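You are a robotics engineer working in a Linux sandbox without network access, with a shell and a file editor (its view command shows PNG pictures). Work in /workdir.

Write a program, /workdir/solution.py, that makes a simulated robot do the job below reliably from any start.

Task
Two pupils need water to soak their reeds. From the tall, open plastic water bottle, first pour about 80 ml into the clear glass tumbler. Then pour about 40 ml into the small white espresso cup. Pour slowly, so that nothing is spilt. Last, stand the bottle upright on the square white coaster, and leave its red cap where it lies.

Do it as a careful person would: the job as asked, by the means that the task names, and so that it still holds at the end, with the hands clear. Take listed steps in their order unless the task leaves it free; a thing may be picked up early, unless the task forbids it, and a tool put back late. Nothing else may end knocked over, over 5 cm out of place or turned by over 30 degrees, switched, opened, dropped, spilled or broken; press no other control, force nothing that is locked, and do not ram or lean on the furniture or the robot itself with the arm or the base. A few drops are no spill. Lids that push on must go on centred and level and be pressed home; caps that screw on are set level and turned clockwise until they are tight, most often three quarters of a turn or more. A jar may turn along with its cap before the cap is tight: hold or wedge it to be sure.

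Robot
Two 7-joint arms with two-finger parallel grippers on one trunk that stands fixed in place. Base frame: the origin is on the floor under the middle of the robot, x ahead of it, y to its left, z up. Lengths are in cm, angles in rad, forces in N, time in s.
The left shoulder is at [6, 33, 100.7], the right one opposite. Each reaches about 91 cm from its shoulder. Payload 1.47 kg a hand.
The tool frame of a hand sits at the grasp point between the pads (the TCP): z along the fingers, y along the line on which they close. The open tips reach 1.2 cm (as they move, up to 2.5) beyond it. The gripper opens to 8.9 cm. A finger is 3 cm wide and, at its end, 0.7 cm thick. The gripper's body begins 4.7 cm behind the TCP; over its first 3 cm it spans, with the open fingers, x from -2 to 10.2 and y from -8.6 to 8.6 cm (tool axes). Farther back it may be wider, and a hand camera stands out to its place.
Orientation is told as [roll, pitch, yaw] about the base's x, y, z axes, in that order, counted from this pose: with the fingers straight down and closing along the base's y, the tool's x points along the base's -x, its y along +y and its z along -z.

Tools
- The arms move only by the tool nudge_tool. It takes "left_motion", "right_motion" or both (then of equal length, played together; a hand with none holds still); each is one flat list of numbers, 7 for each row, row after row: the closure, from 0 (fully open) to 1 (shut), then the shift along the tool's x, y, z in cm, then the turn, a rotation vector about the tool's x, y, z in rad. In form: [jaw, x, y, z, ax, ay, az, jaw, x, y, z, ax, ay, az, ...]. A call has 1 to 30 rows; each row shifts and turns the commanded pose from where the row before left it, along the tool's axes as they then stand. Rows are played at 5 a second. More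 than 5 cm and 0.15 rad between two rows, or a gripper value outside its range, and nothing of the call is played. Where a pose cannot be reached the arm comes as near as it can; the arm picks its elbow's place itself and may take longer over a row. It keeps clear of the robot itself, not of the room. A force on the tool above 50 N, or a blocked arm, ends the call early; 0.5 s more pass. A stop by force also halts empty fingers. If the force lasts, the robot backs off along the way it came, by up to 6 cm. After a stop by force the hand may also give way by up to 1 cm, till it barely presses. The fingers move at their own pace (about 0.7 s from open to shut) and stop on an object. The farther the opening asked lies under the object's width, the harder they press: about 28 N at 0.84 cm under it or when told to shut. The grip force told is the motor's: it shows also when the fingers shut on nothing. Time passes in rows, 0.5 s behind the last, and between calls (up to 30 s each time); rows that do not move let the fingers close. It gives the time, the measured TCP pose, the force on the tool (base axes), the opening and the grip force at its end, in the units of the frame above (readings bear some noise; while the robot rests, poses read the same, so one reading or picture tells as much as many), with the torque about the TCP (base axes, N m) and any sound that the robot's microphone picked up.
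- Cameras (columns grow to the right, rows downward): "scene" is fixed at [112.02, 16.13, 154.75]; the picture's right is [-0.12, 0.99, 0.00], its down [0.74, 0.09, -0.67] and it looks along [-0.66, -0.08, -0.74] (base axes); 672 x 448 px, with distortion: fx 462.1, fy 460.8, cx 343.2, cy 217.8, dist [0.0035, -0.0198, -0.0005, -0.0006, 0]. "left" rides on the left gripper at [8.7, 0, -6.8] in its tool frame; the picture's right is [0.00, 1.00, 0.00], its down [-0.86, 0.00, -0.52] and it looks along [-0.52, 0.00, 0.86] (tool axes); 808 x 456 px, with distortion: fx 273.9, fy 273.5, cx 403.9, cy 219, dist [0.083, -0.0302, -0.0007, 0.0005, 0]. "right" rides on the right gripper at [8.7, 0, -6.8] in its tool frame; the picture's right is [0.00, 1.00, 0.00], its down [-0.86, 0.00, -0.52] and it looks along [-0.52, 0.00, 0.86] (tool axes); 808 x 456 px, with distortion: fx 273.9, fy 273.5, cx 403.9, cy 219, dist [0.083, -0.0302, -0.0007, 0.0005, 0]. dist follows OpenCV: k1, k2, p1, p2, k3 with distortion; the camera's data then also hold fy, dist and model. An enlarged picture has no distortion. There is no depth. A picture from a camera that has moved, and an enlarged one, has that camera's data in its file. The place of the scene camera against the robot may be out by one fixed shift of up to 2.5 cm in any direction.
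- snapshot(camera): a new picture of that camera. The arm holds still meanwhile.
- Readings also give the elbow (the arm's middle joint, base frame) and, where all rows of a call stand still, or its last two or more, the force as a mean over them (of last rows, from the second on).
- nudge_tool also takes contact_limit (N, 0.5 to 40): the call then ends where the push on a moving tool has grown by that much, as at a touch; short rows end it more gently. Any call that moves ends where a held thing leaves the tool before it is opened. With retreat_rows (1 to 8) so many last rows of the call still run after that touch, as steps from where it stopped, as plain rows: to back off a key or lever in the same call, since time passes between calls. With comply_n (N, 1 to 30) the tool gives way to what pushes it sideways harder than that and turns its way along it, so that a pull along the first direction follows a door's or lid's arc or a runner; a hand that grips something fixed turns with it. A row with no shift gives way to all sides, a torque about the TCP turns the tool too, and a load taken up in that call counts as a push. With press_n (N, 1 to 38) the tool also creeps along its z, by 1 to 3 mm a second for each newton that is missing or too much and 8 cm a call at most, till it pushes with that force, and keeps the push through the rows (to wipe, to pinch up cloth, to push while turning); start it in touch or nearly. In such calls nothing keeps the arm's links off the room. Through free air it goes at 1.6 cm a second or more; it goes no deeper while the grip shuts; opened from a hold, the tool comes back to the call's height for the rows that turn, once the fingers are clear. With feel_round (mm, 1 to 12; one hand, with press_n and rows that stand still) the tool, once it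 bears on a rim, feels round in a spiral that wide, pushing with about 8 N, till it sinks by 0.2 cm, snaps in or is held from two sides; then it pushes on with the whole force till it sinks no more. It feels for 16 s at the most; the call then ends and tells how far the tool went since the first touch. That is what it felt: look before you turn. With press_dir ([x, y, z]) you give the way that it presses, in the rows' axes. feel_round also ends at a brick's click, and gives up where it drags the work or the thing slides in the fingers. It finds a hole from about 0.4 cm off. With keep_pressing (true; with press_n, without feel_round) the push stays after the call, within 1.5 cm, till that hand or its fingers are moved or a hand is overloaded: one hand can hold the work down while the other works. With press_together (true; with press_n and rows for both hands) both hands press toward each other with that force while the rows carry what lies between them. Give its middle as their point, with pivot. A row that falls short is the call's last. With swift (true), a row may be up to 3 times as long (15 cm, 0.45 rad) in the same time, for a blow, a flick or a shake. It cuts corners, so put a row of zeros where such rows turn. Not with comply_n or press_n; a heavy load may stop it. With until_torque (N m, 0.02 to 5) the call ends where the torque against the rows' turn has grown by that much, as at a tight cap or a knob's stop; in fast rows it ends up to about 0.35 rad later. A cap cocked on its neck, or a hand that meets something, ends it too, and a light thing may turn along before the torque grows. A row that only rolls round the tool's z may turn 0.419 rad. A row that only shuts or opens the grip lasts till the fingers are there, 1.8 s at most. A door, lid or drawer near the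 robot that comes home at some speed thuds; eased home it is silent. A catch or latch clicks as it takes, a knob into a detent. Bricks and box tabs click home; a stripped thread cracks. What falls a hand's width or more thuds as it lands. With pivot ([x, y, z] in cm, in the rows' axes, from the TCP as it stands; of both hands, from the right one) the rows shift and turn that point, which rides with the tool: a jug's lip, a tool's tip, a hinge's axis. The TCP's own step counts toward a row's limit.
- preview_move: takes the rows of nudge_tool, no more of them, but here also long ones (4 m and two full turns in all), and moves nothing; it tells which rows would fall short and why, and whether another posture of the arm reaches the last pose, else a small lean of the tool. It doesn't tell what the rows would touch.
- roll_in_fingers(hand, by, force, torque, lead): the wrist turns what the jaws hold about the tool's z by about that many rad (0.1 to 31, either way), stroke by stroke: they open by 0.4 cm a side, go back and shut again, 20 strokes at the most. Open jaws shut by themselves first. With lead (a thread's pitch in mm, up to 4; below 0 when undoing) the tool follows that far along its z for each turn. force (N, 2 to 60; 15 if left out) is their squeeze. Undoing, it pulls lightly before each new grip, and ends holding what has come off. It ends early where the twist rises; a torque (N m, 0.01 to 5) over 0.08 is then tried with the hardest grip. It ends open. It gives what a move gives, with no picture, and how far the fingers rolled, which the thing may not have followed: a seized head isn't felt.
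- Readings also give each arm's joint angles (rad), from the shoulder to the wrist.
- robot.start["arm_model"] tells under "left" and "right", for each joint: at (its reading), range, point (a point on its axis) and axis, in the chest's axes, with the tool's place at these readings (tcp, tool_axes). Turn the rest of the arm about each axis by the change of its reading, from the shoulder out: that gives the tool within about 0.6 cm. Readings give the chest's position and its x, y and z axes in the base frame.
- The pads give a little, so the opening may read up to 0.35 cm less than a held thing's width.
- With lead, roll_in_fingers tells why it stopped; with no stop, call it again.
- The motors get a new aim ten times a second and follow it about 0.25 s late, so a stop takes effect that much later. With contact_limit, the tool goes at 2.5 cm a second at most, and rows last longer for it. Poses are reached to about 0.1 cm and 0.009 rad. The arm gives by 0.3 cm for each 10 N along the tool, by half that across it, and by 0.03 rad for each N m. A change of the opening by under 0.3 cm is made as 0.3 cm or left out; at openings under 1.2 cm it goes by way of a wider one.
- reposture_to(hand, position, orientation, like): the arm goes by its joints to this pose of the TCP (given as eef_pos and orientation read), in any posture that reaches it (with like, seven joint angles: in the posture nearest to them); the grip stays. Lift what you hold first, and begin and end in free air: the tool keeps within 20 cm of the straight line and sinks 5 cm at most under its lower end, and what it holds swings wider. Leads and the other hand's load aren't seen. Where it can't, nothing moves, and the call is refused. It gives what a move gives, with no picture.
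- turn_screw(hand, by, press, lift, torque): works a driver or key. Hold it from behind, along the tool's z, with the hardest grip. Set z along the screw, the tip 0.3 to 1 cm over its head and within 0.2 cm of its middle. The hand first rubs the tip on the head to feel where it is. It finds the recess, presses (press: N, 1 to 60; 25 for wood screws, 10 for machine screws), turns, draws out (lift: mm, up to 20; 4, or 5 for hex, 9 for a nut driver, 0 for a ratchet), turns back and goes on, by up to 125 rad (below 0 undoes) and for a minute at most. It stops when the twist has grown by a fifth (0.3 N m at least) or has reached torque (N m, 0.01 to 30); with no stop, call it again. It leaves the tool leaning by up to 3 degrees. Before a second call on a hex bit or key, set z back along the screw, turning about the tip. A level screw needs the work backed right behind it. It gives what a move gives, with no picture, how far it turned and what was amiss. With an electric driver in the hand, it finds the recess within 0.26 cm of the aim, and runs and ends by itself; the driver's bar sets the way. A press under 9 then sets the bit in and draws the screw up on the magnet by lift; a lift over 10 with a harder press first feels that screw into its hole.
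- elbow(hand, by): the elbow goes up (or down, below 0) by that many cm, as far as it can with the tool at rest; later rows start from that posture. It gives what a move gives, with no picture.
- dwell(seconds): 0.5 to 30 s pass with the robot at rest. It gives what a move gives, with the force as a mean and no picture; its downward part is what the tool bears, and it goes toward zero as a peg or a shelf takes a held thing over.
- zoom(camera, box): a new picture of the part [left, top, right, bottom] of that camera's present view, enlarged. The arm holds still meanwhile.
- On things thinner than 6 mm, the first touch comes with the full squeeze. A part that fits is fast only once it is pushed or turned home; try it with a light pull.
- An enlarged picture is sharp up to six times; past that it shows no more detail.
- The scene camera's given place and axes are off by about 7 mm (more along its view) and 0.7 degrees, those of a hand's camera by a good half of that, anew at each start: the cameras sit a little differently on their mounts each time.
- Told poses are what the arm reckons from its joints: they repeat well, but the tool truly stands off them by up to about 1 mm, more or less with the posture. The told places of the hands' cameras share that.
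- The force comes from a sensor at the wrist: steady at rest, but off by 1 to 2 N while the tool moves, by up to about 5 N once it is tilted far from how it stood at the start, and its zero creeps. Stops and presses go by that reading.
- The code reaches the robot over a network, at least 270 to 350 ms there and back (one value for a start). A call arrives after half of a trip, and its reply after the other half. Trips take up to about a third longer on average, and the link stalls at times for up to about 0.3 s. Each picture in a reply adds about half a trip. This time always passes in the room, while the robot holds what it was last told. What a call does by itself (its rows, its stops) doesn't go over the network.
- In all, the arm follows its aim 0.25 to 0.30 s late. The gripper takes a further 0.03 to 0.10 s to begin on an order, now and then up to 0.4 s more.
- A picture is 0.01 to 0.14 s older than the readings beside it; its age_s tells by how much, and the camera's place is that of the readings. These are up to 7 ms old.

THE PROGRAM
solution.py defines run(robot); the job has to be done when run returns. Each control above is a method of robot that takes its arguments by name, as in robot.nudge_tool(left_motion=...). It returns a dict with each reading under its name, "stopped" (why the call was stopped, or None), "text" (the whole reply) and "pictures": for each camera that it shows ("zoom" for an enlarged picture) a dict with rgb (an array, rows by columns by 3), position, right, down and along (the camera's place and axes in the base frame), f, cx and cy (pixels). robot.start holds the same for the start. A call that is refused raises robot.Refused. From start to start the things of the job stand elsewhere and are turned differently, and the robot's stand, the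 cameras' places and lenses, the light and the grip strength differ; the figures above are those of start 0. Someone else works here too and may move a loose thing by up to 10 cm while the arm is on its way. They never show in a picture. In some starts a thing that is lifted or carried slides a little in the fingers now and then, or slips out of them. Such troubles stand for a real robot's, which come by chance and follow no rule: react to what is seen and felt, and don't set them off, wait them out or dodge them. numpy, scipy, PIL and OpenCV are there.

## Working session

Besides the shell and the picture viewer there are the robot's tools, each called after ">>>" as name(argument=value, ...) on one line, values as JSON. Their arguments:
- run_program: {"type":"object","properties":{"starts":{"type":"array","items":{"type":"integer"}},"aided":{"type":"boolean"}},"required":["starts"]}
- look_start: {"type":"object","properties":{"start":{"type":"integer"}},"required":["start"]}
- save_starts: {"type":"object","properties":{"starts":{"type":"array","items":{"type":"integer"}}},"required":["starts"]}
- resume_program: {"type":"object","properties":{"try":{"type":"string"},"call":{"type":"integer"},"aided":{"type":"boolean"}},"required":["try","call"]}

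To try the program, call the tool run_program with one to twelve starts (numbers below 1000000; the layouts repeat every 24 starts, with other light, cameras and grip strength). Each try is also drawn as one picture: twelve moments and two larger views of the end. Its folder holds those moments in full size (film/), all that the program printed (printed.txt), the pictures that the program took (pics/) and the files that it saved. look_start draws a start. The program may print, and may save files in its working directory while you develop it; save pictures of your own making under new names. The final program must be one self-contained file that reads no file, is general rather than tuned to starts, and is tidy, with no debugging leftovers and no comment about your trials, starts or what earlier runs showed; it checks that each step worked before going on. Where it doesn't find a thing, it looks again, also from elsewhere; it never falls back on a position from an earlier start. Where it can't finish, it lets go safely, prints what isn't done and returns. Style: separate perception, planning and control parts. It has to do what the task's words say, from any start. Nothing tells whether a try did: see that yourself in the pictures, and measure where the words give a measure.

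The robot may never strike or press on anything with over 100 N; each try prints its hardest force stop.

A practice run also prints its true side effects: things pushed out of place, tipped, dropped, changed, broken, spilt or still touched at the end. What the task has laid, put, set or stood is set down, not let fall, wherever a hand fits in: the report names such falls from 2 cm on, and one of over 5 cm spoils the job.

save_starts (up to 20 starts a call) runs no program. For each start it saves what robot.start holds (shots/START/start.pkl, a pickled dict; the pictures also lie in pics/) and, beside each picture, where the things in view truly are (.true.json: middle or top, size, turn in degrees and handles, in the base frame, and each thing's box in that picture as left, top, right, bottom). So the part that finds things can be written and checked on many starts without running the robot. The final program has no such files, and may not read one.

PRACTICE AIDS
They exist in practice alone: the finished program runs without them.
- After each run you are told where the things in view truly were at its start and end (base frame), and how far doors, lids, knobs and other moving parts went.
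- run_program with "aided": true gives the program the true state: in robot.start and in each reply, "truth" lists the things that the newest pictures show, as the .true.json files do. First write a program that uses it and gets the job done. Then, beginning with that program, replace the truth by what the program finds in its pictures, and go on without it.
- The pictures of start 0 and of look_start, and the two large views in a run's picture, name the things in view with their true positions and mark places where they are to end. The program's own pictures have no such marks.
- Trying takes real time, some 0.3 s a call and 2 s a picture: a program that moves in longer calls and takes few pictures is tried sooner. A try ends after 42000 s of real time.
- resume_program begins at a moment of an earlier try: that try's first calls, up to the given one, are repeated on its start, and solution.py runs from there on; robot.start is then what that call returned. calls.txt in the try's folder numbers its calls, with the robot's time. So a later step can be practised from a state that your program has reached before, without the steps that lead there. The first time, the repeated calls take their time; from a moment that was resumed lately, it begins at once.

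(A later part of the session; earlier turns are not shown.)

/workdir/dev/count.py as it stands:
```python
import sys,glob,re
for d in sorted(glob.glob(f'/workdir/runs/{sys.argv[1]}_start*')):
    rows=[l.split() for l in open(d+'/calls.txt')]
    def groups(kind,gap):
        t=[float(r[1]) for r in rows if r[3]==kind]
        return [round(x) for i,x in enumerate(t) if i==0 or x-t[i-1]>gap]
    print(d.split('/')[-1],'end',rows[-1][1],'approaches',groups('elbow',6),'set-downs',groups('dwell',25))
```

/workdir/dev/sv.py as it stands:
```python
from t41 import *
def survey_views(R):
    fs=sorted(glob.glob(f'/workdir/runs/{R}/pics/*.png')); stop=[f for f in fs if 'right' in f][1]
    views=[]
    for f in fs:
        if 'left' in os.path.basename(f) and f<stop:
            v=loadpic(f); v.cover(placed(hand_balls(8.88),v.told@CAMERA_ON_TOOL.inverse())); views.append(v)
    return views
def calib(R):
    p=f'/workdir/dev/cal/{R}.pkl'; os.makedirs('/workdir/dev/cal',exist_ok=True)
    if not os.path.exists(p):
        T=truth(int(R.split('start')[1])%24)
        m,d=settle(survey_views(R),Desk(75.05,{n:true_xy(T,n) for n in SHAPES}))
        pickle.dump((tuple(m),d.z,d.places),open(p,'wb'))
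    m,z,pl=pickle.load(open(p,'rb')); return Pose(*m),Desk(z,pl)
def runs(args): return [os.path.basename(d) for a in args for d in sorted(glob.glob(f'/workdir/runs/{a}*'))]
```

View /workdir/runs/022_start221397/film.png

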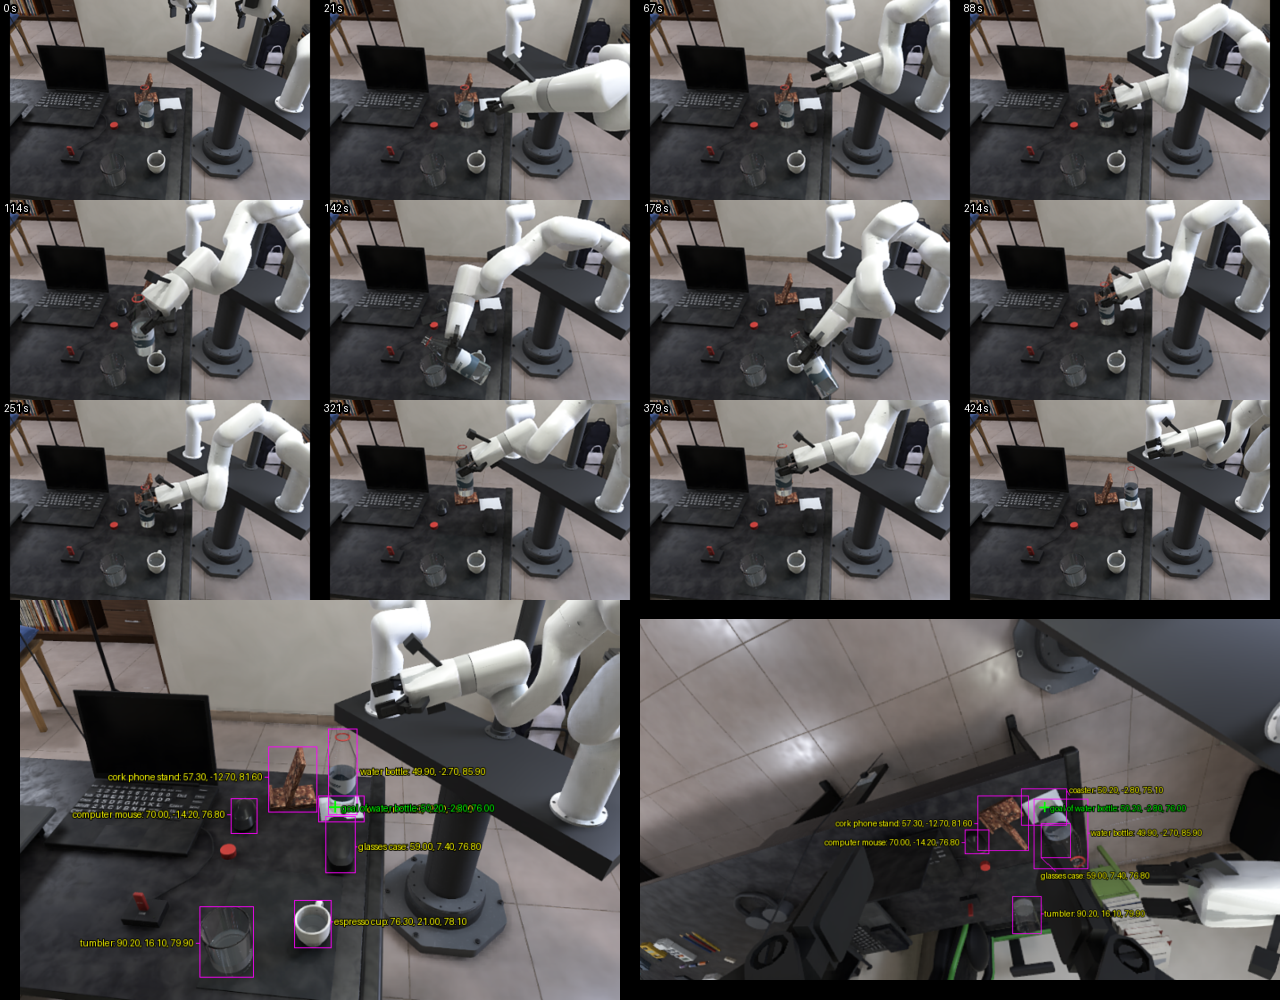

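>>> run_program(starts=[604680,704786,614595,506140,963749,900535,532834,159755,197246,479559,838843,832246])

```text
start 604680: the program ran to its end; ended at 772 s after 372 calls; force stops 0; side effects: none; picture: runs/023_start604680/film.png
truly, at the start (base frame, cm): water bottle middle [64.2, 3.0, 85.6], turned 117.0 degrees; tumbler middle [85.3, 23.5, 79.9], turned 139.0 degrees; espresso cup middle [68.3, 16.8, 78.1], turned 133.0 degrees; coaster middle [46.7, 0.7, 75.1], turned 57.0 degrees; glasses case middle [55.5, 10.9, 76.8], turned 53.0 degrees; cork phone stand middle [53.7, -9.2, 81.6], turned 60.0 degrees
truly, at the end (base frame, cm): water bottle middle [46.5, 0.5, 85.9], turned 51.0 degrees; tumbler middle [85.3, 23.5, 79.9], turned 139.0 degrees; espresso cup middle [68.3, 16.8, 78.1], turned 133.0 degrees; coaster middle [46.7, 0.7, 75.1], turned 57.0 degrees; glasses case middle [55.5, 10.9, 76.8], turned 53.0 degrees; cork phone stand middle [53.7, -9.2, 81.6], turned 60.0 degrees; computer mouse middle [66.5, -10.6, 76.8], turned 145.0 degrees; bottle cap middle [75.0, -2.8, 75.8], turned 45.0 degrees
truly, parts that move: black laptop print key slides from 0 (shut) to 2 (open) mm: -0 at the start, -0 to -0 on the way, -0 at the end; black laptop backup key slides from 0 (shut) to 2 (open) mm: -0 at the start, -0 to -0 on the way, -0 at the end; black laptop power button slides from 0 (shut) to 2 (open) mm: -0 at the start, -0 to -0 on the way, -0 at the end; black laptop send key slides from 0 (shut) to 2 (open) mm: -0 at the start, -0 to -0 on the way, -0 at the end; black laptop end key slides from 0 (shut) to 2 (open) mm: -0 at the start, -0 to -0 on the way, -0 at the end; black laptop right key slides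 from 0 (shut) to 2 (open) mm: -0 at the start, -0 to -0 on the way, -0 at the end; black laptop lid turns from 0 (shut) to 130 (open) degrees: 101 at the start, 101 to 101 on the way, 101 at the end; black laptop delete key slides from 0 (shut) to 2 (open) mm: -0 at the start, -0 to -0 on the way, -0 at the end
Done: 80 ml into the tumbler (79 ml poured).
Done: 40 ml into the cup (41 ml poured).
Done: the bottle stood on the coaster.

start 704786: the program ran to its end; ended at 296 s after 116 calls; force stops 0; side effects: none; picture: runs/023_start704786/film.png
truly, at the start (base frame, cm): water bottle middle [74.6, -1.5, 85.6], turned 18.0 degrees; tumbler middle [85.3, 5.9, 79.9], turned 14.0 degrees; espresso cup middle [85.8, 22.4, 78.1], turned 83.0 degrees; coaster middle [50.1, -8.1, 75.1], turned 51.0 degrees; glasses case middle [66.1, 7.4, 76.8], turned 53.0 degrees
truly, at the end (base frame, cm): water bottle middle [50.1, -8.3, 85.9], turned 9.0 degrees; tumbler middle [85.3, 5.9, 79.9], turned 14.0 degrees; espresso cup middle [85.8, 22.4, 78.1], turned 83.0 degrees; coaster middle [50.1, -8.1, 75.1], turned 51.0 degrees; cork phone stand middle [64.3, -12.7, 81.6], turned 60.0 degrees; glasses case middle [66.1, 7.4, 76.8], turned 53.0 degrees; computer mouse middle [77.1, -14.2, 76.8], turned 145.0 degrees
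truly, parts that move: black laptop end key slides from 0 (shut) to 2 (open) mm: -0 at the start, -0 to -0 on the way, -0 at the end; black laptop send key slides from 0 (shut) to 2 (open) mm: -0 at the start, -0 to -0 on the way, -0 at the end; black laptop backup key slides from 0 (shut) to 2 (open) mm: -0 at the start, -0 to -0 on the way, -0 at the end; black laptop print key slides from 0 (shut) to 2 (open) mm: -0 at the start, -0 to -0 on the way, -0 at the end; black laptop power button slides from 0 (shut) to 2 (open) mm: -0 at the start, -0 to -0 on the way, -0 at the end; black laptop right key slides from 0 (shut) to 2 (open) mm: -0 at the start, -0 to -0 on the way, -0 at the end; black laptop down key slides from 0 (shut) to 2 (open) mm: -0 at the start, -0 to -0 on the way, -0 at the end; gaming chair left armrest slides from 0 (shut) to 70 (open) mm: -0 at the start, -0 to -0 on the way, -0 at the end
Done: 80 ml into the tumbler (78 ml poured).
Done: 40 ml into the cup (41 ml poured).
Done: the bottle stood on the coaster.

start 614595: the program ran to its end; ended at 436 s after 195 calls; force stops 0; side effects: none; picture: runs/023_start614595/film.png
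truly, at the start (base frame, cm): water bottle middle [64.4, -1.1, 85.6], turned 7.0 degrees; tumbler middle [81.5, 20.3, 79.9], turned -57.0 degrees; espresso cup middle [70.2, 16.5, 78.1], turned -45.0 degrees; coaster middle [50.2, -2.8, 75.1], turned 57.0 degrees; cork phone stand middle [57.3, -12.7, 81.6], turned 60.0 degrees; glasses case middle [59.0, 7.4, 76.8], turned 53.0 degrees
truly, at the end (base frame, cm): water bottle middle [50.2, -3.0, 85.9], turned 36.0 degrees; tumbler middle [81.5, 20.3, 79.9], turned -57.0 degrees; espresso cup middle [70.2, 16.5, 78.1], turned -45.0 degrees; coaster middle [50.2, -2.8, 75.1], turned 57.0 degrees; glasses case middle [59.0, 7.4, 76.8], turned 53.0 degrees; cork phone stand middle [57.3, -12.7, 81.6], turned 60.0 degrees; computer mouse middle [70.0, -14.2, 76.8], turned 145.0 degrees; bottle cap middle [78.5, -6.4, 75.8], turned 45.0 degrees
truly, parts that move: black laptop print key slides from 0 (shut) to 2 (open) mm: -0 at the start, -0 to -0 on the way, -0 at the end; black laptop backup key slides from 0 (shut) to 2 (open) mm: -0 at the start, -0 to -0 on the way, -0 at the end; black laptop power button slides from 0 (shut) to 2 (open) mm: -0 at the start, -0 to -0 on the way, -0 at the end; black laptop send key slides from 0 (shut) to 2 (open) mm: -0 at the start, -0 to -0 on the way, -0 at the end; black laptop end key slides from 0 (shut) to 2 (open) mm: -0 at the start, -0 to -0 on the way, -0 at the end; black laptop right key slides from 0 (shut) to 2 (open) mm: -0 at the start, -0 to -0 on the way, -0 at the end; black laptop delete key slides from 0 (shut) to 2 (open) mm: -0 at the start, -0 to -0 on the way, -0 at the end; gaming chair left armrest slides from 0 (shut) to 70 (open) mm: -0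 at the start, -0 to -0 on the way, -0 at the end
Setback: the bottle slipped out of the fingers.
Done: 80 ml into the tumbler (78 ml poured).
Done: 40 ml into the cup (37 ml poured).
Done: the bottle stood on the coaster.

start 506140: the program ran to its end; ended at 356 s after 157 calls; force stops 0; side effects: none; picture: runs/023_start506140/film.png
truly, at the start (base frame, cm): water bottle middle [69.9, 1.8, 85.6], turned 135.0 degrees; tumbler middle [90.9, 20.3, 79.9], turned 132.0 degrees; espresso cup middle [81.1, 12.5, 78.1], turned 169.0 degrees; coaster middle [47.4, -4.1, 75.1], turned -45.0 degrees; glasses case middle [62.6, 10.9, 76.8], turned 53.0 degrees; cork phone stand middle [60.8, -9.2, 81.6], turned 60.0 degrees
truly, at the end (base frame, cm): water bottle middle [47.2, -4.4, 85.9], turned 115.0 degrees; tumbler middle [90.9, 20.3, 79.9], turned 132.0 degrees; espresso cup middle [81.1, 12.5, 78.1], turned 169.0 degrees; coaster middle [47.4, -4.1, 75.1], turned -45.0 degrees; cork phone stand middle [60.8, -9.2, 81.6], turned 60.0 degrees; glasses case middle [62.6, 10.9, 76.8], turned 53.0 degrees; computer mouse middle [73.5, -10.6, 76.8], turned 145.0 degrees
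truly, parts that move: black laptop power button slides from 0 (shut) to 2 (open) mm: -0 at the start, -0 to -0 on the way, -0 at the end; black laptop print key slides from 0 (shut) to 2 (open) mm: -0 at the start, -0 to -0 on the way, -0 at the end; black laptop backup key slides from 0 (shut) to 2 (open) mm: -0 at the start, -0 to -0 on the way, -0 at the end; black laptop send key slides from 0 (shut) to 2 (open) mm: -0 at the start, -0 to -0 on the way, -0 at the end; black laptop end key slides from 0 (shut) to 2 (open) mm: -0 at the start, -0 to -0 on the way, -0 at the end; black laptop right key slides from 0 (shut) to 2 (open) mm: -0 at the start, -0 to -0 on the way, -0 at the end; gaming chair left armrest slides from 0 (shut) to 70 (open) mm: -0 at the start, -0 to -0 on the way, -0 at the end; black laptop down key slides from 0 (shut) to 2 (open) mm: -0 at the start, -0 to -0 on the way, -0 at the end
Done: 80 ml into the tumbler (80 ml poured).
Done: 40 ml into the cup (43 ml poured).
Done: the bottle stood on the coaster.

start 963749: the program ran to its end; ended at 325 s after 127 calls; force stops 0; side effects: none; picture: runs/023_start963749/film.png
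truly, at the start (base frame, cm): water bottle middle [66.0, -3.3, 85.6], turned -21.0 degrees; tumbler middle [72.7, 17.4, 79.9], turned 77.0 degrees; espresso cup middle [90.2, 19.4, 78.1], turned -153.0 degrees; coaster middle [50.2, -2.8, 75.1], turned 57.0 degrees; glasses case middle [59.0, 7.4, 76.8], turned 53.0 degrees; cork phone stand middle [57.3, -12.7, 81.6], turned 60.0 degrees
truly, at the end (base frame, cm): water bottle middle [50.1, -3.0, 85.9], turned -13.0 degrees; tumbler middle [72.7, 17.4, 79.9], turned 77.0 degrees; espresso cup middle [90.2, 19.4, 78.1], turned -153.0 degrees; coaster middle [50.2, -2.8, 75.1], turned 57.0 degrees; glasses case middle [59.0, 7.4, 76.8], turned 53.0 degrees; cork phone stand middle [57.3, -12.7, 81.6], turned 60.0 degrees; computer mouse middle [70.0, -14.2, 76.8], turned 145.0 degrees
truly, parts that move: black laptop print key slides from 0 (shut) to 2 (open) mm: -0 at the start, -0 to -0 on the way, -0 at the end; black laptop backup key slides from 0 (shut) to 2 (open) mm: -0 at the start, -0 to -0 on the way, -0 at the end; black laptop power button slides from 0 (shut) to 2 (open) mm: -0 at the start, -0 to -0 on the way, -0 at the end; black laptop send key slides from 0 (shut) to 2 (open) mm: -0 at the start, -0 to -0 on the way, -0 at the end; black laptop end key slides from 0 (shut) to 2 (open) mm: -0 at the start, -0 to -0 on the way, -0 at the end; black laptop right key slides from 0 (shut) to 2 (open) mm: -0 at the start, -0 to -0 on the way, -0 at the end; black laptop delete key slides from 0 (shut) to 2 (open) mm: -0 at the start, -0 to -0 on the way, -0 at the end; gaming chair left armrest slides from 0 (shut) to 70 (open) mm: -0 at the start, -0 to -0 on the way, -0 at the end
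Done: 80 ml into the tumbler (80 ml poured).
Done: 40 ml into the cup (37 ml poured).
Done: the bottle stood on the coaster.

start 900535: the program ran to its end; ended at 308 s after 118 calls; force stops 0; side effects: none; picture: runs/023_start900535/film.png
truly, at the start (base frame, cm): water bottle middle [79.8, -1.5, 85.6], turned -27.0 degrees; tumbler middle [85.0, 9.3, 79.9], turned -34.0 degrees; espresso cup middle [87.7, 26.1, 78.1], turned -92.0 degrees; coaster middle [57.3, -2.8, 75.1], turned 57.0 degrees; cork phone stand middle [64.3, -12.7, 81.6], turned 60.0 degrees
truly, at the end (base frame, cm): water bottle middle [57.4, -3.0, 85.9], turned -37.0 degrees; tumbler middle [85.0, 9.3, 79.9], turned -34.0 degrees; espresso cup middle [87.7, 26.1, 78.1], turned -92.0 degrees; coaster middle [57.3, -2.8, 75.1], turned 57.0 degrees; cork phone stand middle [64.3, -12.7, 81.6], turned 60.0 degrees; glasses case middle [66.1, 7.4, 76.8], turned 53.0 degrees; computer mouse middle [77.1, -14.1, 76.8], turned 145.0 degrees
truly, parts that move: black laptop end key slides from 0 (shut) to 2 (open) mm: -0 at the start, -0 to -0 on the way, -0 at the end; black laptop send key slides from 0 (shut) to 2 (open) mm: -0 at the start, -0 to -0 on the way, -0 at the end; black laptop backup key slides from 0 (shut) to 2 (open) mm: -0 at the start, -0 to -0 on the way, -0 at the end; black laptop print key slides from 0 (shut) to 2 (open) mm: -0 at the start, -0 to -0 on the way, -0 at the end; black laptop right key slides from 0 (shut) to 2 (open) mm: -0 at the start, -0 to -0 on the way, -0 at the end; black laptop power button slides from 0 (shut) to 2 (open) mm: -0 at the start, -0 to -0 on the way, -0 at the end; black laptop down key slides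 from 0 (shut) to 2 (open) mm: -0 at the start, -0 to -0 on the way, -0 at the end; gaming chair left armrest slides from 0 (shut) to 70 (open) mm: -0 at the start, -0 to -0 on the way, -0 at the end
Done: 80 ml into the tumbler (76 ml poured).
Done: 40 ml into the cup (40 ml poured).
Done: the bottle stood on the coaster.

start 532834: the program ran to its end; ended at 575 s after 261 calls; force stops 0; side effects: none; picture: runs/023_start532834/film.png
truly, at the start (base frame, cm): water bottle middle [63.6, -4.1, 85.6], turned 7.0 degrees; tumbler middle [78.4, 8.7, 79.9], turned -41.0 degrees; espresso cup middle [86.5, 20.4, 78.1], turned -118.0 degrees; coaster middle [50.2, -2.8, 75.1], turned 57.0 degrees; cork phone stand middle [57.3, -12.7, 81.6], turned 60.0 degrees
truly, at the end (base frame, cm): water bottle middle [50.2, -2.9, 85.9], turned 26.0 degrees; tumbler middle [78.4, 8.7, 79.9], turned -41.0 degrees; espresso cup middle [86.5, 20.4, 78.1], turned -118.0 degrees; coaster middle [50.2, -2.8, 75.1], turned 57.0 degrees; glasses case middle [59.0, 7.4, 76.8], turned 53.0 degrees; cork phone stand middle [57.3, -12.7, 81.6], turned 60.0 degrees; computer mouse middle [70.0, -14.2, 76.8], turned 145.0 degrees; bottle cap middle [78.5, -6.4, 75.8], turned 45.0 degrees; mouse mat middle [80.6, 15.5, 75.1], turned 45.0 degrees
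truly, parts that move: black laptop print key slides from 0 (shut) to 2 (open) mm: -0 at the start, -0 to -0 on the way, -0 at the end; black laptop backup key slides from 0 (shut) to 2 (open) mm: -0 at the start, -0 to -0 on the way, -0 at the end; black laptop power button slides from 0 (shut) to 2 (open) mm: -0 at the start, -0 to -0 on the way, -0 at the end; black laptop send key slides from 0 (shut) to 2 (open) mm: -0 at the start, -0 to -0 on the way, -0 at the end; black laptop end key slides from 0 (shut) to 2 (open) mm: -0 at the start, -0 to -0 on the way, -0 at the end; black laptop right key slides from 0 (shut) to 2 (open) mm: -0 at the start, -0 to -0 on the way, -0 at the end; black laptop delete key slides from 0 (shut) to 2 (open) mm: -0 at the start, -0 to -0 on the way, -0 at the end; black laptop down key slides from 0 (shut) to 2 (open) mm: -0 at the start, -0 to -0 on the way, -0 at the end
Done: 80 ml into the tumbler (83 ml poured).
Done: 40 ml into the cup (43 ml poured).
Done: the bottle stood on the coaster.

start 159755: the program ran to its end; ended at 296 s after 116 calls; force stops 0; side effects: none; picture: runs/023_start159755/film.png
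truly, at the start (base frame, cm): water bottle middle [69.1, 2.9, 85.6], turned -123.0 degrees; tumbler middle [87.8, 20.8, 79.9], turned 57.0 degrees; espresso cup middle [75.7, 13.1, 78.1], turned -145.0 degrees; coaster middle [47.2, -3.7, 75.1], turned 131.0 degrees; cork phone stand middle [57.3, -12.7, 81.6], turned 60.0 degrees; glasses case middle [59.0, 7.4, 76.8], turned 53.0 degrees
truly, at the end (base frame, cm): water bottle middle [47.2, -3.9, 85.9], turned -132.0 degrees; tumbler middle [87.8, 20.8, 79.9], turned 57.0 degrees; espresso cup middle [75.7, 13.1, 78.1], turned -145.0 degrees; coaster middle [47.2, -3.7, 75.1], turned 131.0 degrees; cork phone stand middle [57.3, -12.7, 81.6], turned 60.0 degrees; glasses case middle [59.0, 7.4, 76.8], turned 53.0 degrees; computer mouse middle [70.0, -14.1, 76.8], turned 145.0 degrees
truly, parts that move: black laptop print key slides from 0 (shut) to 2 (open) mm: -0 at the start, -0 to -0 on the way, -0 at the end; black laptop backup key slides from 0 (shut) to 2 (open) mm: -0 at the start, -0 to -0 on the way, -0 at the end; black laptop power button slides from 0 (shut) to 2 (open) mm: -0 at the start, -0 to -0 on the way, -0 at the end; black laptop send key slides from 0 (shut) to 2 (open) mm: -0 at the start, -0 to -0 on the way, -0 at the end; black laptop end key slides from 0 (shut) to 2 (open) mm: -0 at the start, -0 to -0 on the way, -0 at the end; black laptop right key slides from 0 (shut) to 2 (open) mm: -0 at the start, -0 to -0 on the way, -0 at the end; black laptop delete key slides from 0 (shut) to 2 (open) mm: -0 at the start, -0 to -0 on the way, -0 at the end; gaming chair left armrest slides from 0 (shut) to 70 (open) mm: -0 at the start, -0 to -0 on the way, -0 at the end
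Done: 80 ml into the tumbler (75 ml poured).
Done: 40 ml into the cup (38 ml poured).
Done: the bottle stood on the coaster.

start 197246: the program ran to its end; ended at 335 s after 135 calls; force stops 0; side effects: none; picture: runs/023_start197246/film.png
truly, at the start (base frame, cm): water bottle middle [65.8, -1.3, 85.6], turned 169.0 degrees; tumbler middle [81.0, 20.9, 79.9], turned 111.0 degrees; espresso cup middle [91.3, 14.8, 78.1], turned -119.0 degrees; coaster middle [50.2, -2.8, 75.1], turned 57.0 degrees; cork phone stand middle [57.3, -12.7, 81.6], turned 60.0 degrees; glasses case middle [59.0, 7.4, 76.8], turned 53.0 degrees
truly, at the end (base frame, cm): water bottle middle [50.2, -3.0, 85.9], turned 159.0 degrees; tumbler middle [81.0, 20.9, 79.9], turned 111.0 degrees; espresso cup middle [91.3, 14.8, 78.1], turned -119.0 degrees; coaster middle [50.2, -2.8, 75.1], turned 57.0 degrees; glasses case middle [59.0, 7.4, 76.8], turned 53.0 degrees; cork phone stand middle [57.3, -12.7, 81.6], turned 60.0 degrees; computer mouse middle [70.0, -14.2, 76.8], turned 145.0 degrees
truly, parts that move: black laptop print key slides from 0 (shut) to 2 (open) mm: -0 at the start, -0 to -0 on the way, -0 at the end; black laptop backup key slides from 0 (shut) to 2 (open) mm: -0 at the start, -0 to -0 on the way, -0 at the end; black laptop power button slides from 0 (shut) to 2 (open) mm: -0 at the start, -0 to -0 on the way, -0 at the end; black laptop send key slides from 0 (shut) to 2 (open) mm: -0 at the start, -0 to -0 on the way, -0 at the end; black laptop end key slides from 0 (shut) to 2 (open) mm: -0 at the start, -0 to -0 on the way, -0 at the end; black laptop right key slides from 0 (shut) to 2 (open) mm: -0 at the start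, -0 to -0 on the way, -0 at the end; black laptop delete key slides from 0 (shut) to 2 (open) mm: -0 at the start, -0 to -0 on the way, -0 at the end; gaming chair left armrest slides from 0 (shut) to 70 (open) mm: -0 at the start, -0 to -0 on the way, -0 at the end
Done: 80 ml into the tumbler (81 ml poured).
Done: 40 ml into the cup (41 ml poured).
Done: the bottle stood on the coaster.

start 479559: the program ran to its end; ended at 526 s after 255 calls; force stops 0; side effects: none; picture: runs/023_start479559/film.png
truly, at the start (base frame, cm): water bottle middle [68.2, -2.1, 85.6], turned 72.0 degrees; tumbler middle [76.2, 6.0, 79.9], turned 39.0 degrees; espresso cup middle [77.8, 19.1, 78.1], turned 111.0 degrees; coaster middle [50.2, -2.8, 75.1], turned 57.0 degrees; cork phone stand middle [57.3, -12.7, 81.6], turned 60.0 degrees; glasses case middle [59.0, 7.4, 76.8], turned 53.0 degrees
truly, at the end (base frame, cm): water bottle middle [50.0, -2.9, 85.9], turned 66.0 degrees; tumbler middle [76.2, 6.0, 79.9], turned 39.0 degrees; espresso cup middle [77.8, 19.1, 78.1], turned 111.0 degrees; coaster middle [50.2, -2.8, 75.1], turned 57.0 degrees; glasses case middle [59.0, 7.4, 76.8], turned 53.0 degrees; cork phone stand middle [57.3, -12.7, 81.6], turned 60.0 degrees; computer mouse middle [70.0, -14.1, 76.8], turned 145.0 degrees; bottle cap middle [78.5, -6.4, 75.8], turned 45.0 degrees
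truly, parts that move: black laptop print key slides from 0 (shut) to 2 (open) mm: -0 at the start, -0 to -0 on the way, -0 at the end; black laptop backup key slides from 0 (shut) to 2 (open) mm: -0 at the start, -0 to -0 on the way, -0 at the end; black laptop power button slides from 0 (shut) to 2 (open) mm: -0 at the start, -0 to -0 on the way, -0 at the end; black laptop send key slides from 0 (shut) to 2 (open) mm: -0 at the start, -0 to -0 on the way, -0 at the end; black laptop end key slides from 0 (shut) to 2 (open) mm: -0 at the start, -0 to -0 on the way, -0 at the end; black laptop right key slides from 0 (shut) to 2 (open) mm: -0 at the start, -0 to -0 on the way, -0 at the end; black laptop delete key slides from 0 (shut) to 2 (open) mm: -0 at the start, -0 to -0 on the way, -0 at the end; black laptop down key slides from 0 (shut) to 2 (open) mm: -0 at the start, -0 to -0 on the way, -0 at the end
Setback: the bottle slipped out of the fingers.
Done: 80 ml into the tumbler (79 ml poured).
Done: 40 ml into the cup (42 ml poured).
Done: the bottle stood on the coaster.

start 838843: the program ran to its end; ended at 309 s after 129 calls; force stops 0; side effects: none; picture: runs/023_start838843/film.png
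truly, at the start (base frame, cm): water bottle middle [69.2, -3.8, 85.6], turned 148.0 degrees; tumbler middle [77.5, 12.7, 79.9], turned -160.0 degrees; espresso cup middle [86.6, 21.8, 78.1], turned 5.0 degrees; coaster middle [53.7, -6.4, 75.1], turned 57.0 degrees; cork phone stand middle [60.8, -16.3, 81.6], turned 60.0 degrees; glasses case middle [62.6, 3.9, 76.8], turned 53.0 degrees
truly, at the end (base frame, cm): water bottle middle [53.5, -6.3, 85.9], turned 138.0 degrees; tumbler middle [77.5, 12.7, 79.9], turned -160.0 degrees; espresso cup middle [86.6, 21.8, 78.1], turned 5.0 degrees; coaster middle [53.7, -6.4, 75.1], turned 57.0 degrees; glasses case middle [62.6, 3.9, 76.8], turned 53.0 degrees; cork phone stand middle [60.8, -16.3, 81.6], turned 60.0 degrees; computer mouse middle [73.5, -17.7, 76.8], turned 145.0 degrees
truly, parts that move: black laptop print key slides from 0 (shut) to 2 (open) mm: -0 at the start, -0 to -0 on the way, -0 at the end; black laptop end key slides from 0 (shut) to 2 (open) mm: -0 at the start, -0 to -0 on the way, -0 at the end; black laptop send key slides from 0 (shut) to 2 (open) mm: -0 at the start, -0 to -0 on the way, -0 at the end; black laptop backup key slides from 0 (shut) to 2 (open) mm: -0 at the start, -0 to -0 on the way, -0 at the end; black laptop power button slides from 0 (shut) to 2 (open) mm: -0 at the start, -0 to -0 on the way, -0 at the end; black laptop right key slides from 0 (shut) to 2 (open) mm: -0 at the start, -0 to -0 on the way, -0 at the end; gaming chair left armrest slides from 0 (shut) to 70 (open) mm: -0 at the start, -0 to -0 on the way, -0 at the end
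Done: 80 ml into the tumbler (76 ml poured).
Done: 40 ml into the cup (38 ml poured).
Done: the bottle stood on the coaster.

start 832246: the program ran to its end; ended at 416 s after 201 calls; force stops 0; side effects: none; picture: runs/023_start832246/film.png
truly, at the start (base frame, cm): water bottle middle [72.5, -0.9, 85.6], turned 158.0 degrees; tumbler middle [89.7, 14.2, 79.9], turned -145.0 degrees; espresso cup middle [79.5, 7.0, 78.1], turned -78.0 degrees; coaster middle [50.2, -2.8, 75.1], turned 57.0 degrees; cork phone stand middle [57.3, -12.7, 81.6], turned 60.0 degrees; glasses case middle [59.0, 7.4, 76.8], turned 53.0 degrees
truly, at the end (base frame, cm): water bottle middle [50.1, -2.9, 85.9], turned 156.0 degrees; tumbler middle [89.7, 14.2, 79.9], turned -145.0 degrees; espresso cup middle [79.5, 7.0, 78.1], turned -78.0 degrees; coaster middle [50.2, -2.8, 75.1], turned 57.0 degrees; glasses case middle [59.0, 7.4, 76.8], turned 53.0 degrees; cork phone stand middle [57.3, -12.7, 81.6], turned 60.0 degrees; computer mouse middle [70.0, -14.2, 76.8], turned 145.0 degrees; bottle cap middle [78.5, -6.4, 75.8], turned 45.0 degrees
truly, parts that move: black laptop print key slides from 0 (shut) to 2 (open) mm: -0 at the start, -0 to -0 on the way, -0 at the end; black laptop backup key slides from 0 (shut) to 2 (open) mm: -0 at the start, -0 to -0 on the way, -0 at the end; black laptop power button slides from 0 (shut) to 2 (open) mm: -0 at the start, -0 to -0 on the way, -0 at the end; black laptop send key slides from 0 (shut) to 2 (open) mm: -0 at the start, -0 to -0 on the way, -0 at the end; black laptop end key slides from 0 (shut) to 2 (open) mm: -0 at the start, -0 to -0 on the way, -0 at the end; black laptop right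 key slides from 0 (shut) to 2 (open) mm: -0 at the start, -0 to -0 on the way, -0 at the end; black laptop delete key slides from 0 (shut) to 2 (open) mm: -0 at the start, -0 to -0 on the way, -0 at the end; black laptop down key slides from 0 (shut) to 2 (open) mm: -0 at the start, -0 to -0 on the way, -0 at the end
Done: 80 ml into the tumbler (76 ml poured).
Done: 40 ml into the cup (39 ml poured).
Done: the bottle stood on the coaster.
```

```bash
cd /workdir; python dev/count.py 023; mkdir -p dev/keep; cd dev && timeout 550 python lv.py 023_ 2>&1 | tee keep/lv023.txt; cp m1.png keep/m1_023.png; cp m2.png keep/m2_023.png
```

```text
023_start159755 end 295.9 approaches [63] set-downs [279]
023_start197246 end 335.2 approaches [61] set-downs [318]
023_start479559 end 525.5 approaches [62, 118, 235, 402] set-downs [214, 381, 509]
023_start506140 end 355.3 approaches [63, 187] set-downs [166, 338]
023_start532834 end 574.6 approaches [64, 246, 316, 448] set-downs [227, 295, 426, 558]
023_start604680 end 771.6 approaches [62, 163, 257, 428, 546, 652] set-downs [143, 236, 401, 526, 630, 755]
023_start614595 end 436.1 approaches [63, 125, 361] set-downs [340, 419]
023_start704786 end 295.8 approaches [64] set-downs [278]
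023_start832246 end 415.5 approaches [62, 182, 344] set-downs [162, 323, 399]
023_start838843 end 308.9 approaches [62] set-downs [286]
023_start900535 end 307.1 approaches [63] set-downs [290]
023_start963749 end 324.9 approaches [63] set-downs [308]
[[-0.07  0.22 -0.3  -0.31 -0.07  0.08  0.2   0.07 -0.14  0.2  -0.34 -0.18]
 [-0.27  0.23  0.12  0.19 -0.06  0.04 -0.1   0.09  0.1   0.08  0.01  0.29]
 [ 0.62 -0.58 -0.07  0.36  0.81  0.24  1.09 -0.22 -0.55 -0.63 -0.07 -1.  ]]
('023_start159755', 'tumbler', '075_left.json', 2.57, [[3.44, 3.56, 0.66], [3.25, 4.2, 0.54], [3.52, 1.38, 0.51]])
('023_start197246', 'tumbler', '097_left.json', 1.81, [[3.45, 3.6, 0.58], [3.6, 1.32, 0.44], [3.35, 2.04, 0.41]])
('023_start479559', 'tumbler', '182_left.json', 1.69, [[3.52, 3.24, 0.58], [3.36, 3.74, 0.57], [3.39, 4.72, 0.52]])
('023_start506140', 'tumbler', '074_left.json', 1.92, [[3.24, 4.76, 0.59], [3.4, 2.5, 0.42], [3.06, 3.76, 0.41]])
('023_start532834', 'tumbler', '076_left.json', 1.62, [[3.37, 4.02, 0.71], [3.2, 4.58, 0.63], [3.2, 2.7, 0.62]])
('023_start604680', 'tumbler', '184_left.json', 1.79, [[3.41, 3.72, 0.63], [3.41, 1.84, 0.52], [3.22, 2.44, 0.45]])
('023_start614595', 'tumbler', '119_left.json', 1.35, [[3.43, 3.66, 0.61], [3.23, 2.6, 0.47], [3.21, 4.48, 0.47]])
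('023_start704786', 'tumbler', '074_left.json', 1.59, [[3.36, 3.94, 0.64], [3.19, 2.96, 0.48], [3.35, 2.68, 0.47]])
('023_start832246', 'tumbler', '074_left.json', 1.92, [[3.42, 3.64, 0.56], [3.28, 4.02, 0.5], [3.54, 1.48, 0.47]])
('023_start838843', 'tumbler', '074_left.json', 1.74, [[3.51, 3.4, 0.59], [3.67, 2.24, 0.4], [3.31, 2.22, 0.39]])
('023_start900535', 'tumbler', '073_left.json', 1.96, [[3.36, 3.88, 0.57], [3.2, 2.52, 0.48], [3.39, 2.74, 0.45]])
('023_start963749', 'tumbler', '074_left.json', 1.71, [[3.43, 3.26, 0.62], [3.55, 1.54, 0.44], [3.3, 2.12, 0.41]])
('023_start159755', 'cup', '117_left.json', 1.6, [[2.47, 3.62, 0.65], [1.63, 1.58, 0.36], [1.45, 2.46, 0.35]])
('023_start197246', 'cup', '139_left.json', 1.56, [[2.48, 3.82, 0.57], [2.44, 4.78, 0.54], [1.63, 1.98, 0.32]])
('023_start479559', 'cup', '269_left.json', 1.5, [[2.49, 3.86, 0.64], [1.63, 1.72, 0.38], [1.5, 2.32, 0.37]])
('023_start506140', 'cup', '162_left.json', 1.47, [[2.48, 3.78, 0.65], [1.45, 2.72, 0.3], [1.63, 1.58, 0.29]])
('023_start532834', 'cup', '276_left.json', 1.68, [[2.46, 4.02, 0.69], [1.43, 2.76, 0.3], [1.63, 1.74, 0.29]])
('023_start604680', 'cup', '390_left.json', 1.63, [[2.47, 3.6, 0.53], [2.43, 4.02, 0.52], [1.5, 1.98, 0.38]])
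('023_start614595', 'cup', '161_left.json', 1.67, [[2.49, 3.4, 0.58], [2.33, 4.06, 0.47], [2.3, 4.9, 0.43]])
('023_start704786', 'cup', '116_left.json', 1.6, [[2.47, 3.82, 0.62], [1.59, 1.76, 0.36], [1.45, 2.38, 0.36]])
('023_start832246', 'cup', '165_left.json', 1.62, [[2.48, 3.7, 0.61], [1.32, 2.88, 0.3], [1.63, 1.56, 0.29]])
('023_start838843', 'cup', '125_left.json', 1.44, [[2.59, 3.58, 0.56], [2.46, 4.66, 0.49], [2.11, 4.9, 0.32]])
('023_start900535', 'cup', '116_left.json', 1.65, [[2.45, 4.14, 0.57], [1.4, 2.6, 0.25], [1.39, 3.5, 0.24]])
('023_start963749', 'cup', '125_left.json', 1.65, [[2.49, 4.0, 0.63], [1.63, 1.68, 0.32], [1.45, 2.42, 0.29]])
```

View /workdir/dev/keep/m2_023.png

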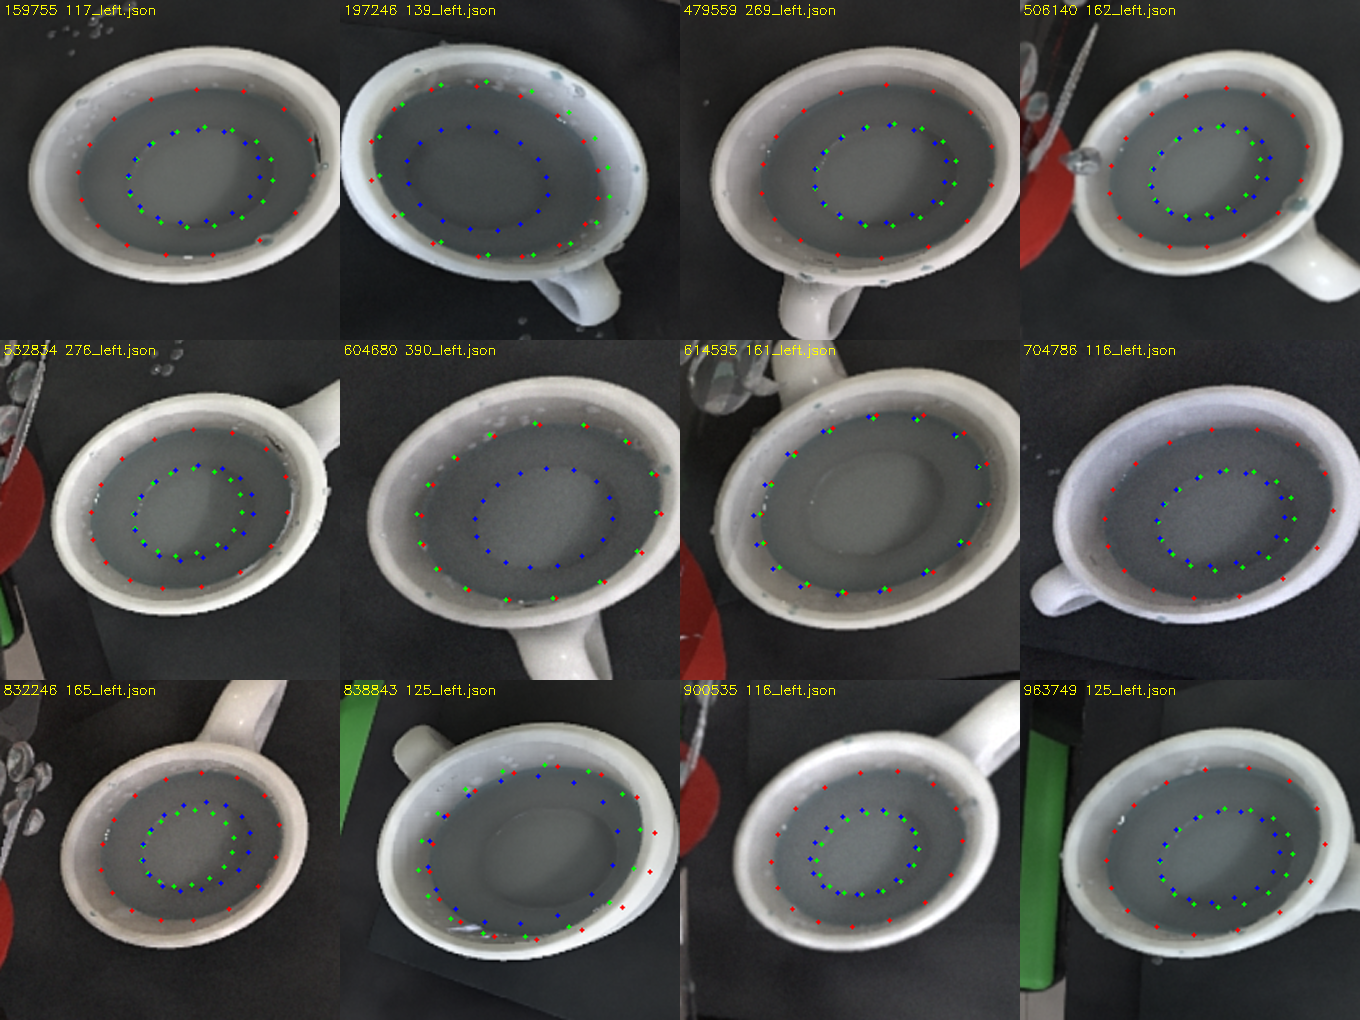

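View /workdir/dev/keep/m1_023.png

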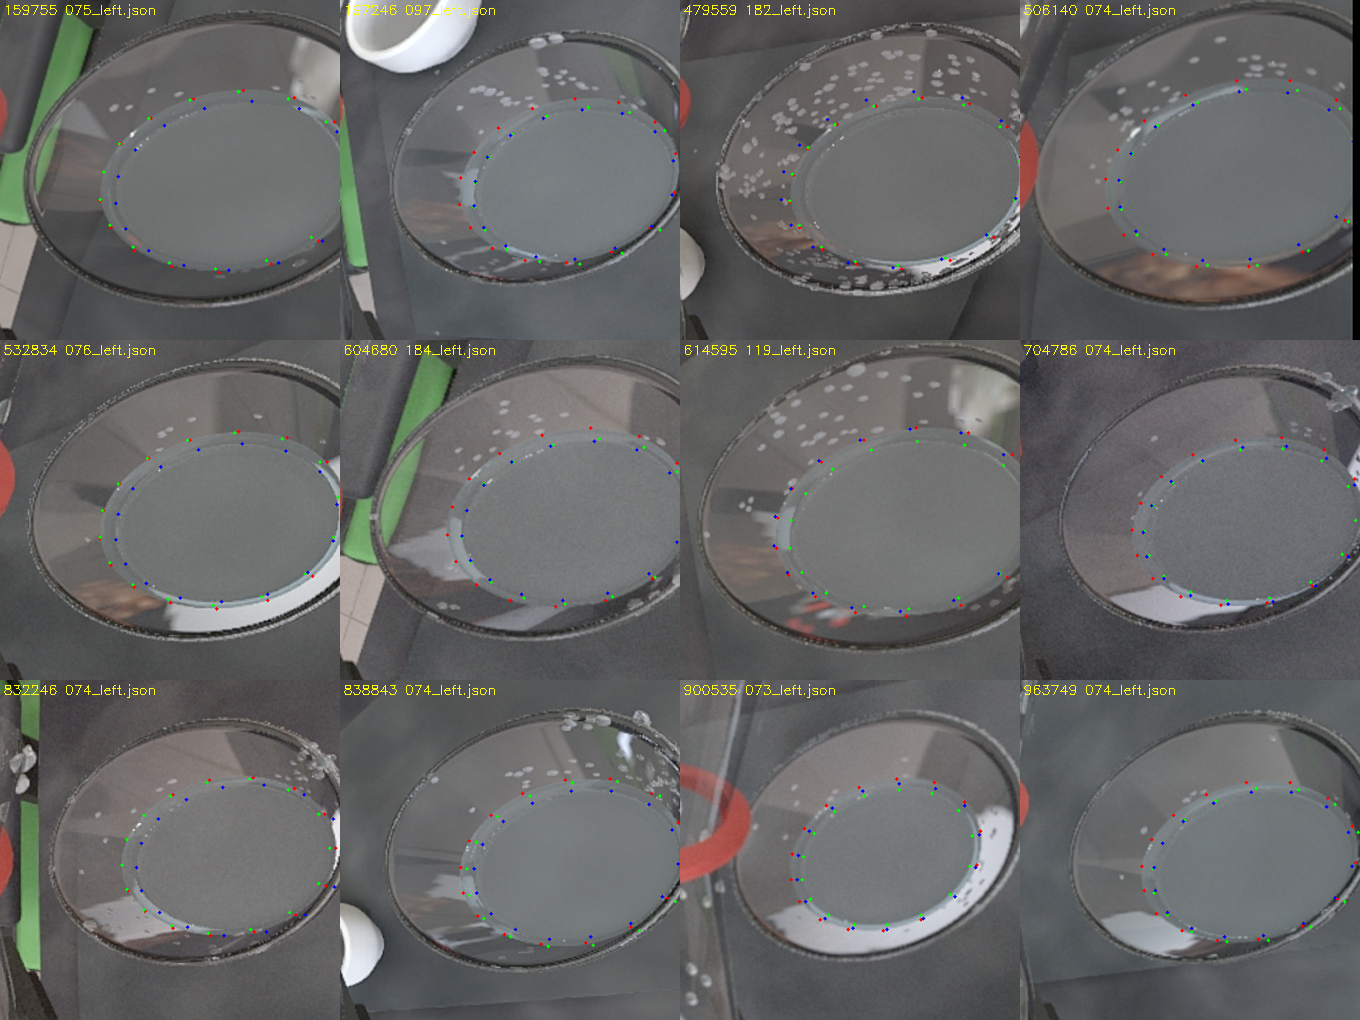

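```bash
cd /workdir; cmp solution.py dev/final_v3.py && echo same; ls runs/023_start614595 runs/023_start614595/film | head -30; ls runs/023_start614595/pics | wc -l; for s in 614595 479559; do echo == $s; awk '$2>80 && $2<128' runs/023_start$s/calls.txt | cut -c1-170; done
```

```text
same
runs/023_start614595:
calls.txt
film
film.png
pics
printed.txt
solution.py

runs/023_start614595/film:
00_0s.png
01_16s.png
02_69s.png
03_85s.png
04_106s.png
05_139s.png
06_164s.png
07_217s.png
08_265s.png
09_314s.png
10_390s.png
11_436s.png
142
== 614595
29 81.5 s nudge_tool
30 82.8 s nudge_tool
31 83.9 s nudge_tool
32 85.2 s nudge_tool
33 86.4 s nudge_tool
34 87.7 s nudge_tool
35 88.9 s nudge_tool
36 90.8 s nudge_tool
37 92.0 s nudge_tool
38 92.3 s snapshot
39 94.9 s nudge_tool
40 95.3 s snapshot
41 98.2 s nudge_tool
42 99.5 s nudge_tool
43 100.8 s nudge_tool
44 102.5 s nudge_tool
45 105.7 s nudge_tool
46 107.4 s nudge_tool
47 108.9 s nudge_tool
48 110.4 s nudge_tool
49 115.1 s nudge_tool
50 115.5 s snapshot
51 116.9 s nudge_tool
52 123.1 s nudge_tool
53 125.2 s elbow
54 125.5 s snapshot
55 127.4 s nudge_tool
56 127.8 s snapshot
== 479559
31 81.1 s nudge_tool
32 82.3 s nudge_tool
33 83.4 s nudge_tool
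34 84.7 s nudge_tool
35 85.7 s nudge_tool
36 87.5 s nudge_tool
37 88.5 s nudge_tool
38 88.8 s snapshot
39 91.3 s nudge_tool
40 91.6 s snapshot
41 94.2 s nudge_tool
42 95.5 s nudge_tool
43 96.7 s nudge_tool
44 98.0 s nudge_tool
45 101.0 s nudge_tool
46 102.7 s nudge_tool
47 104.1 s nudge_tool
48 105.6 s nudge_tool
49 110.2 s nudge_tool
50 110.5 s snapshot
51 111.8 s nudge_tool
52 116.8 s nudge_tool
53 118.1 s elbow
54 118.5 s snapshot
55 120.1 s nudge_tool
56 120.5 s snapshot
57 123.2 s nudge_tool
58 123.5 s snapshot
59 125.8 s nudge_tool
60 126.1 s snapshot
```

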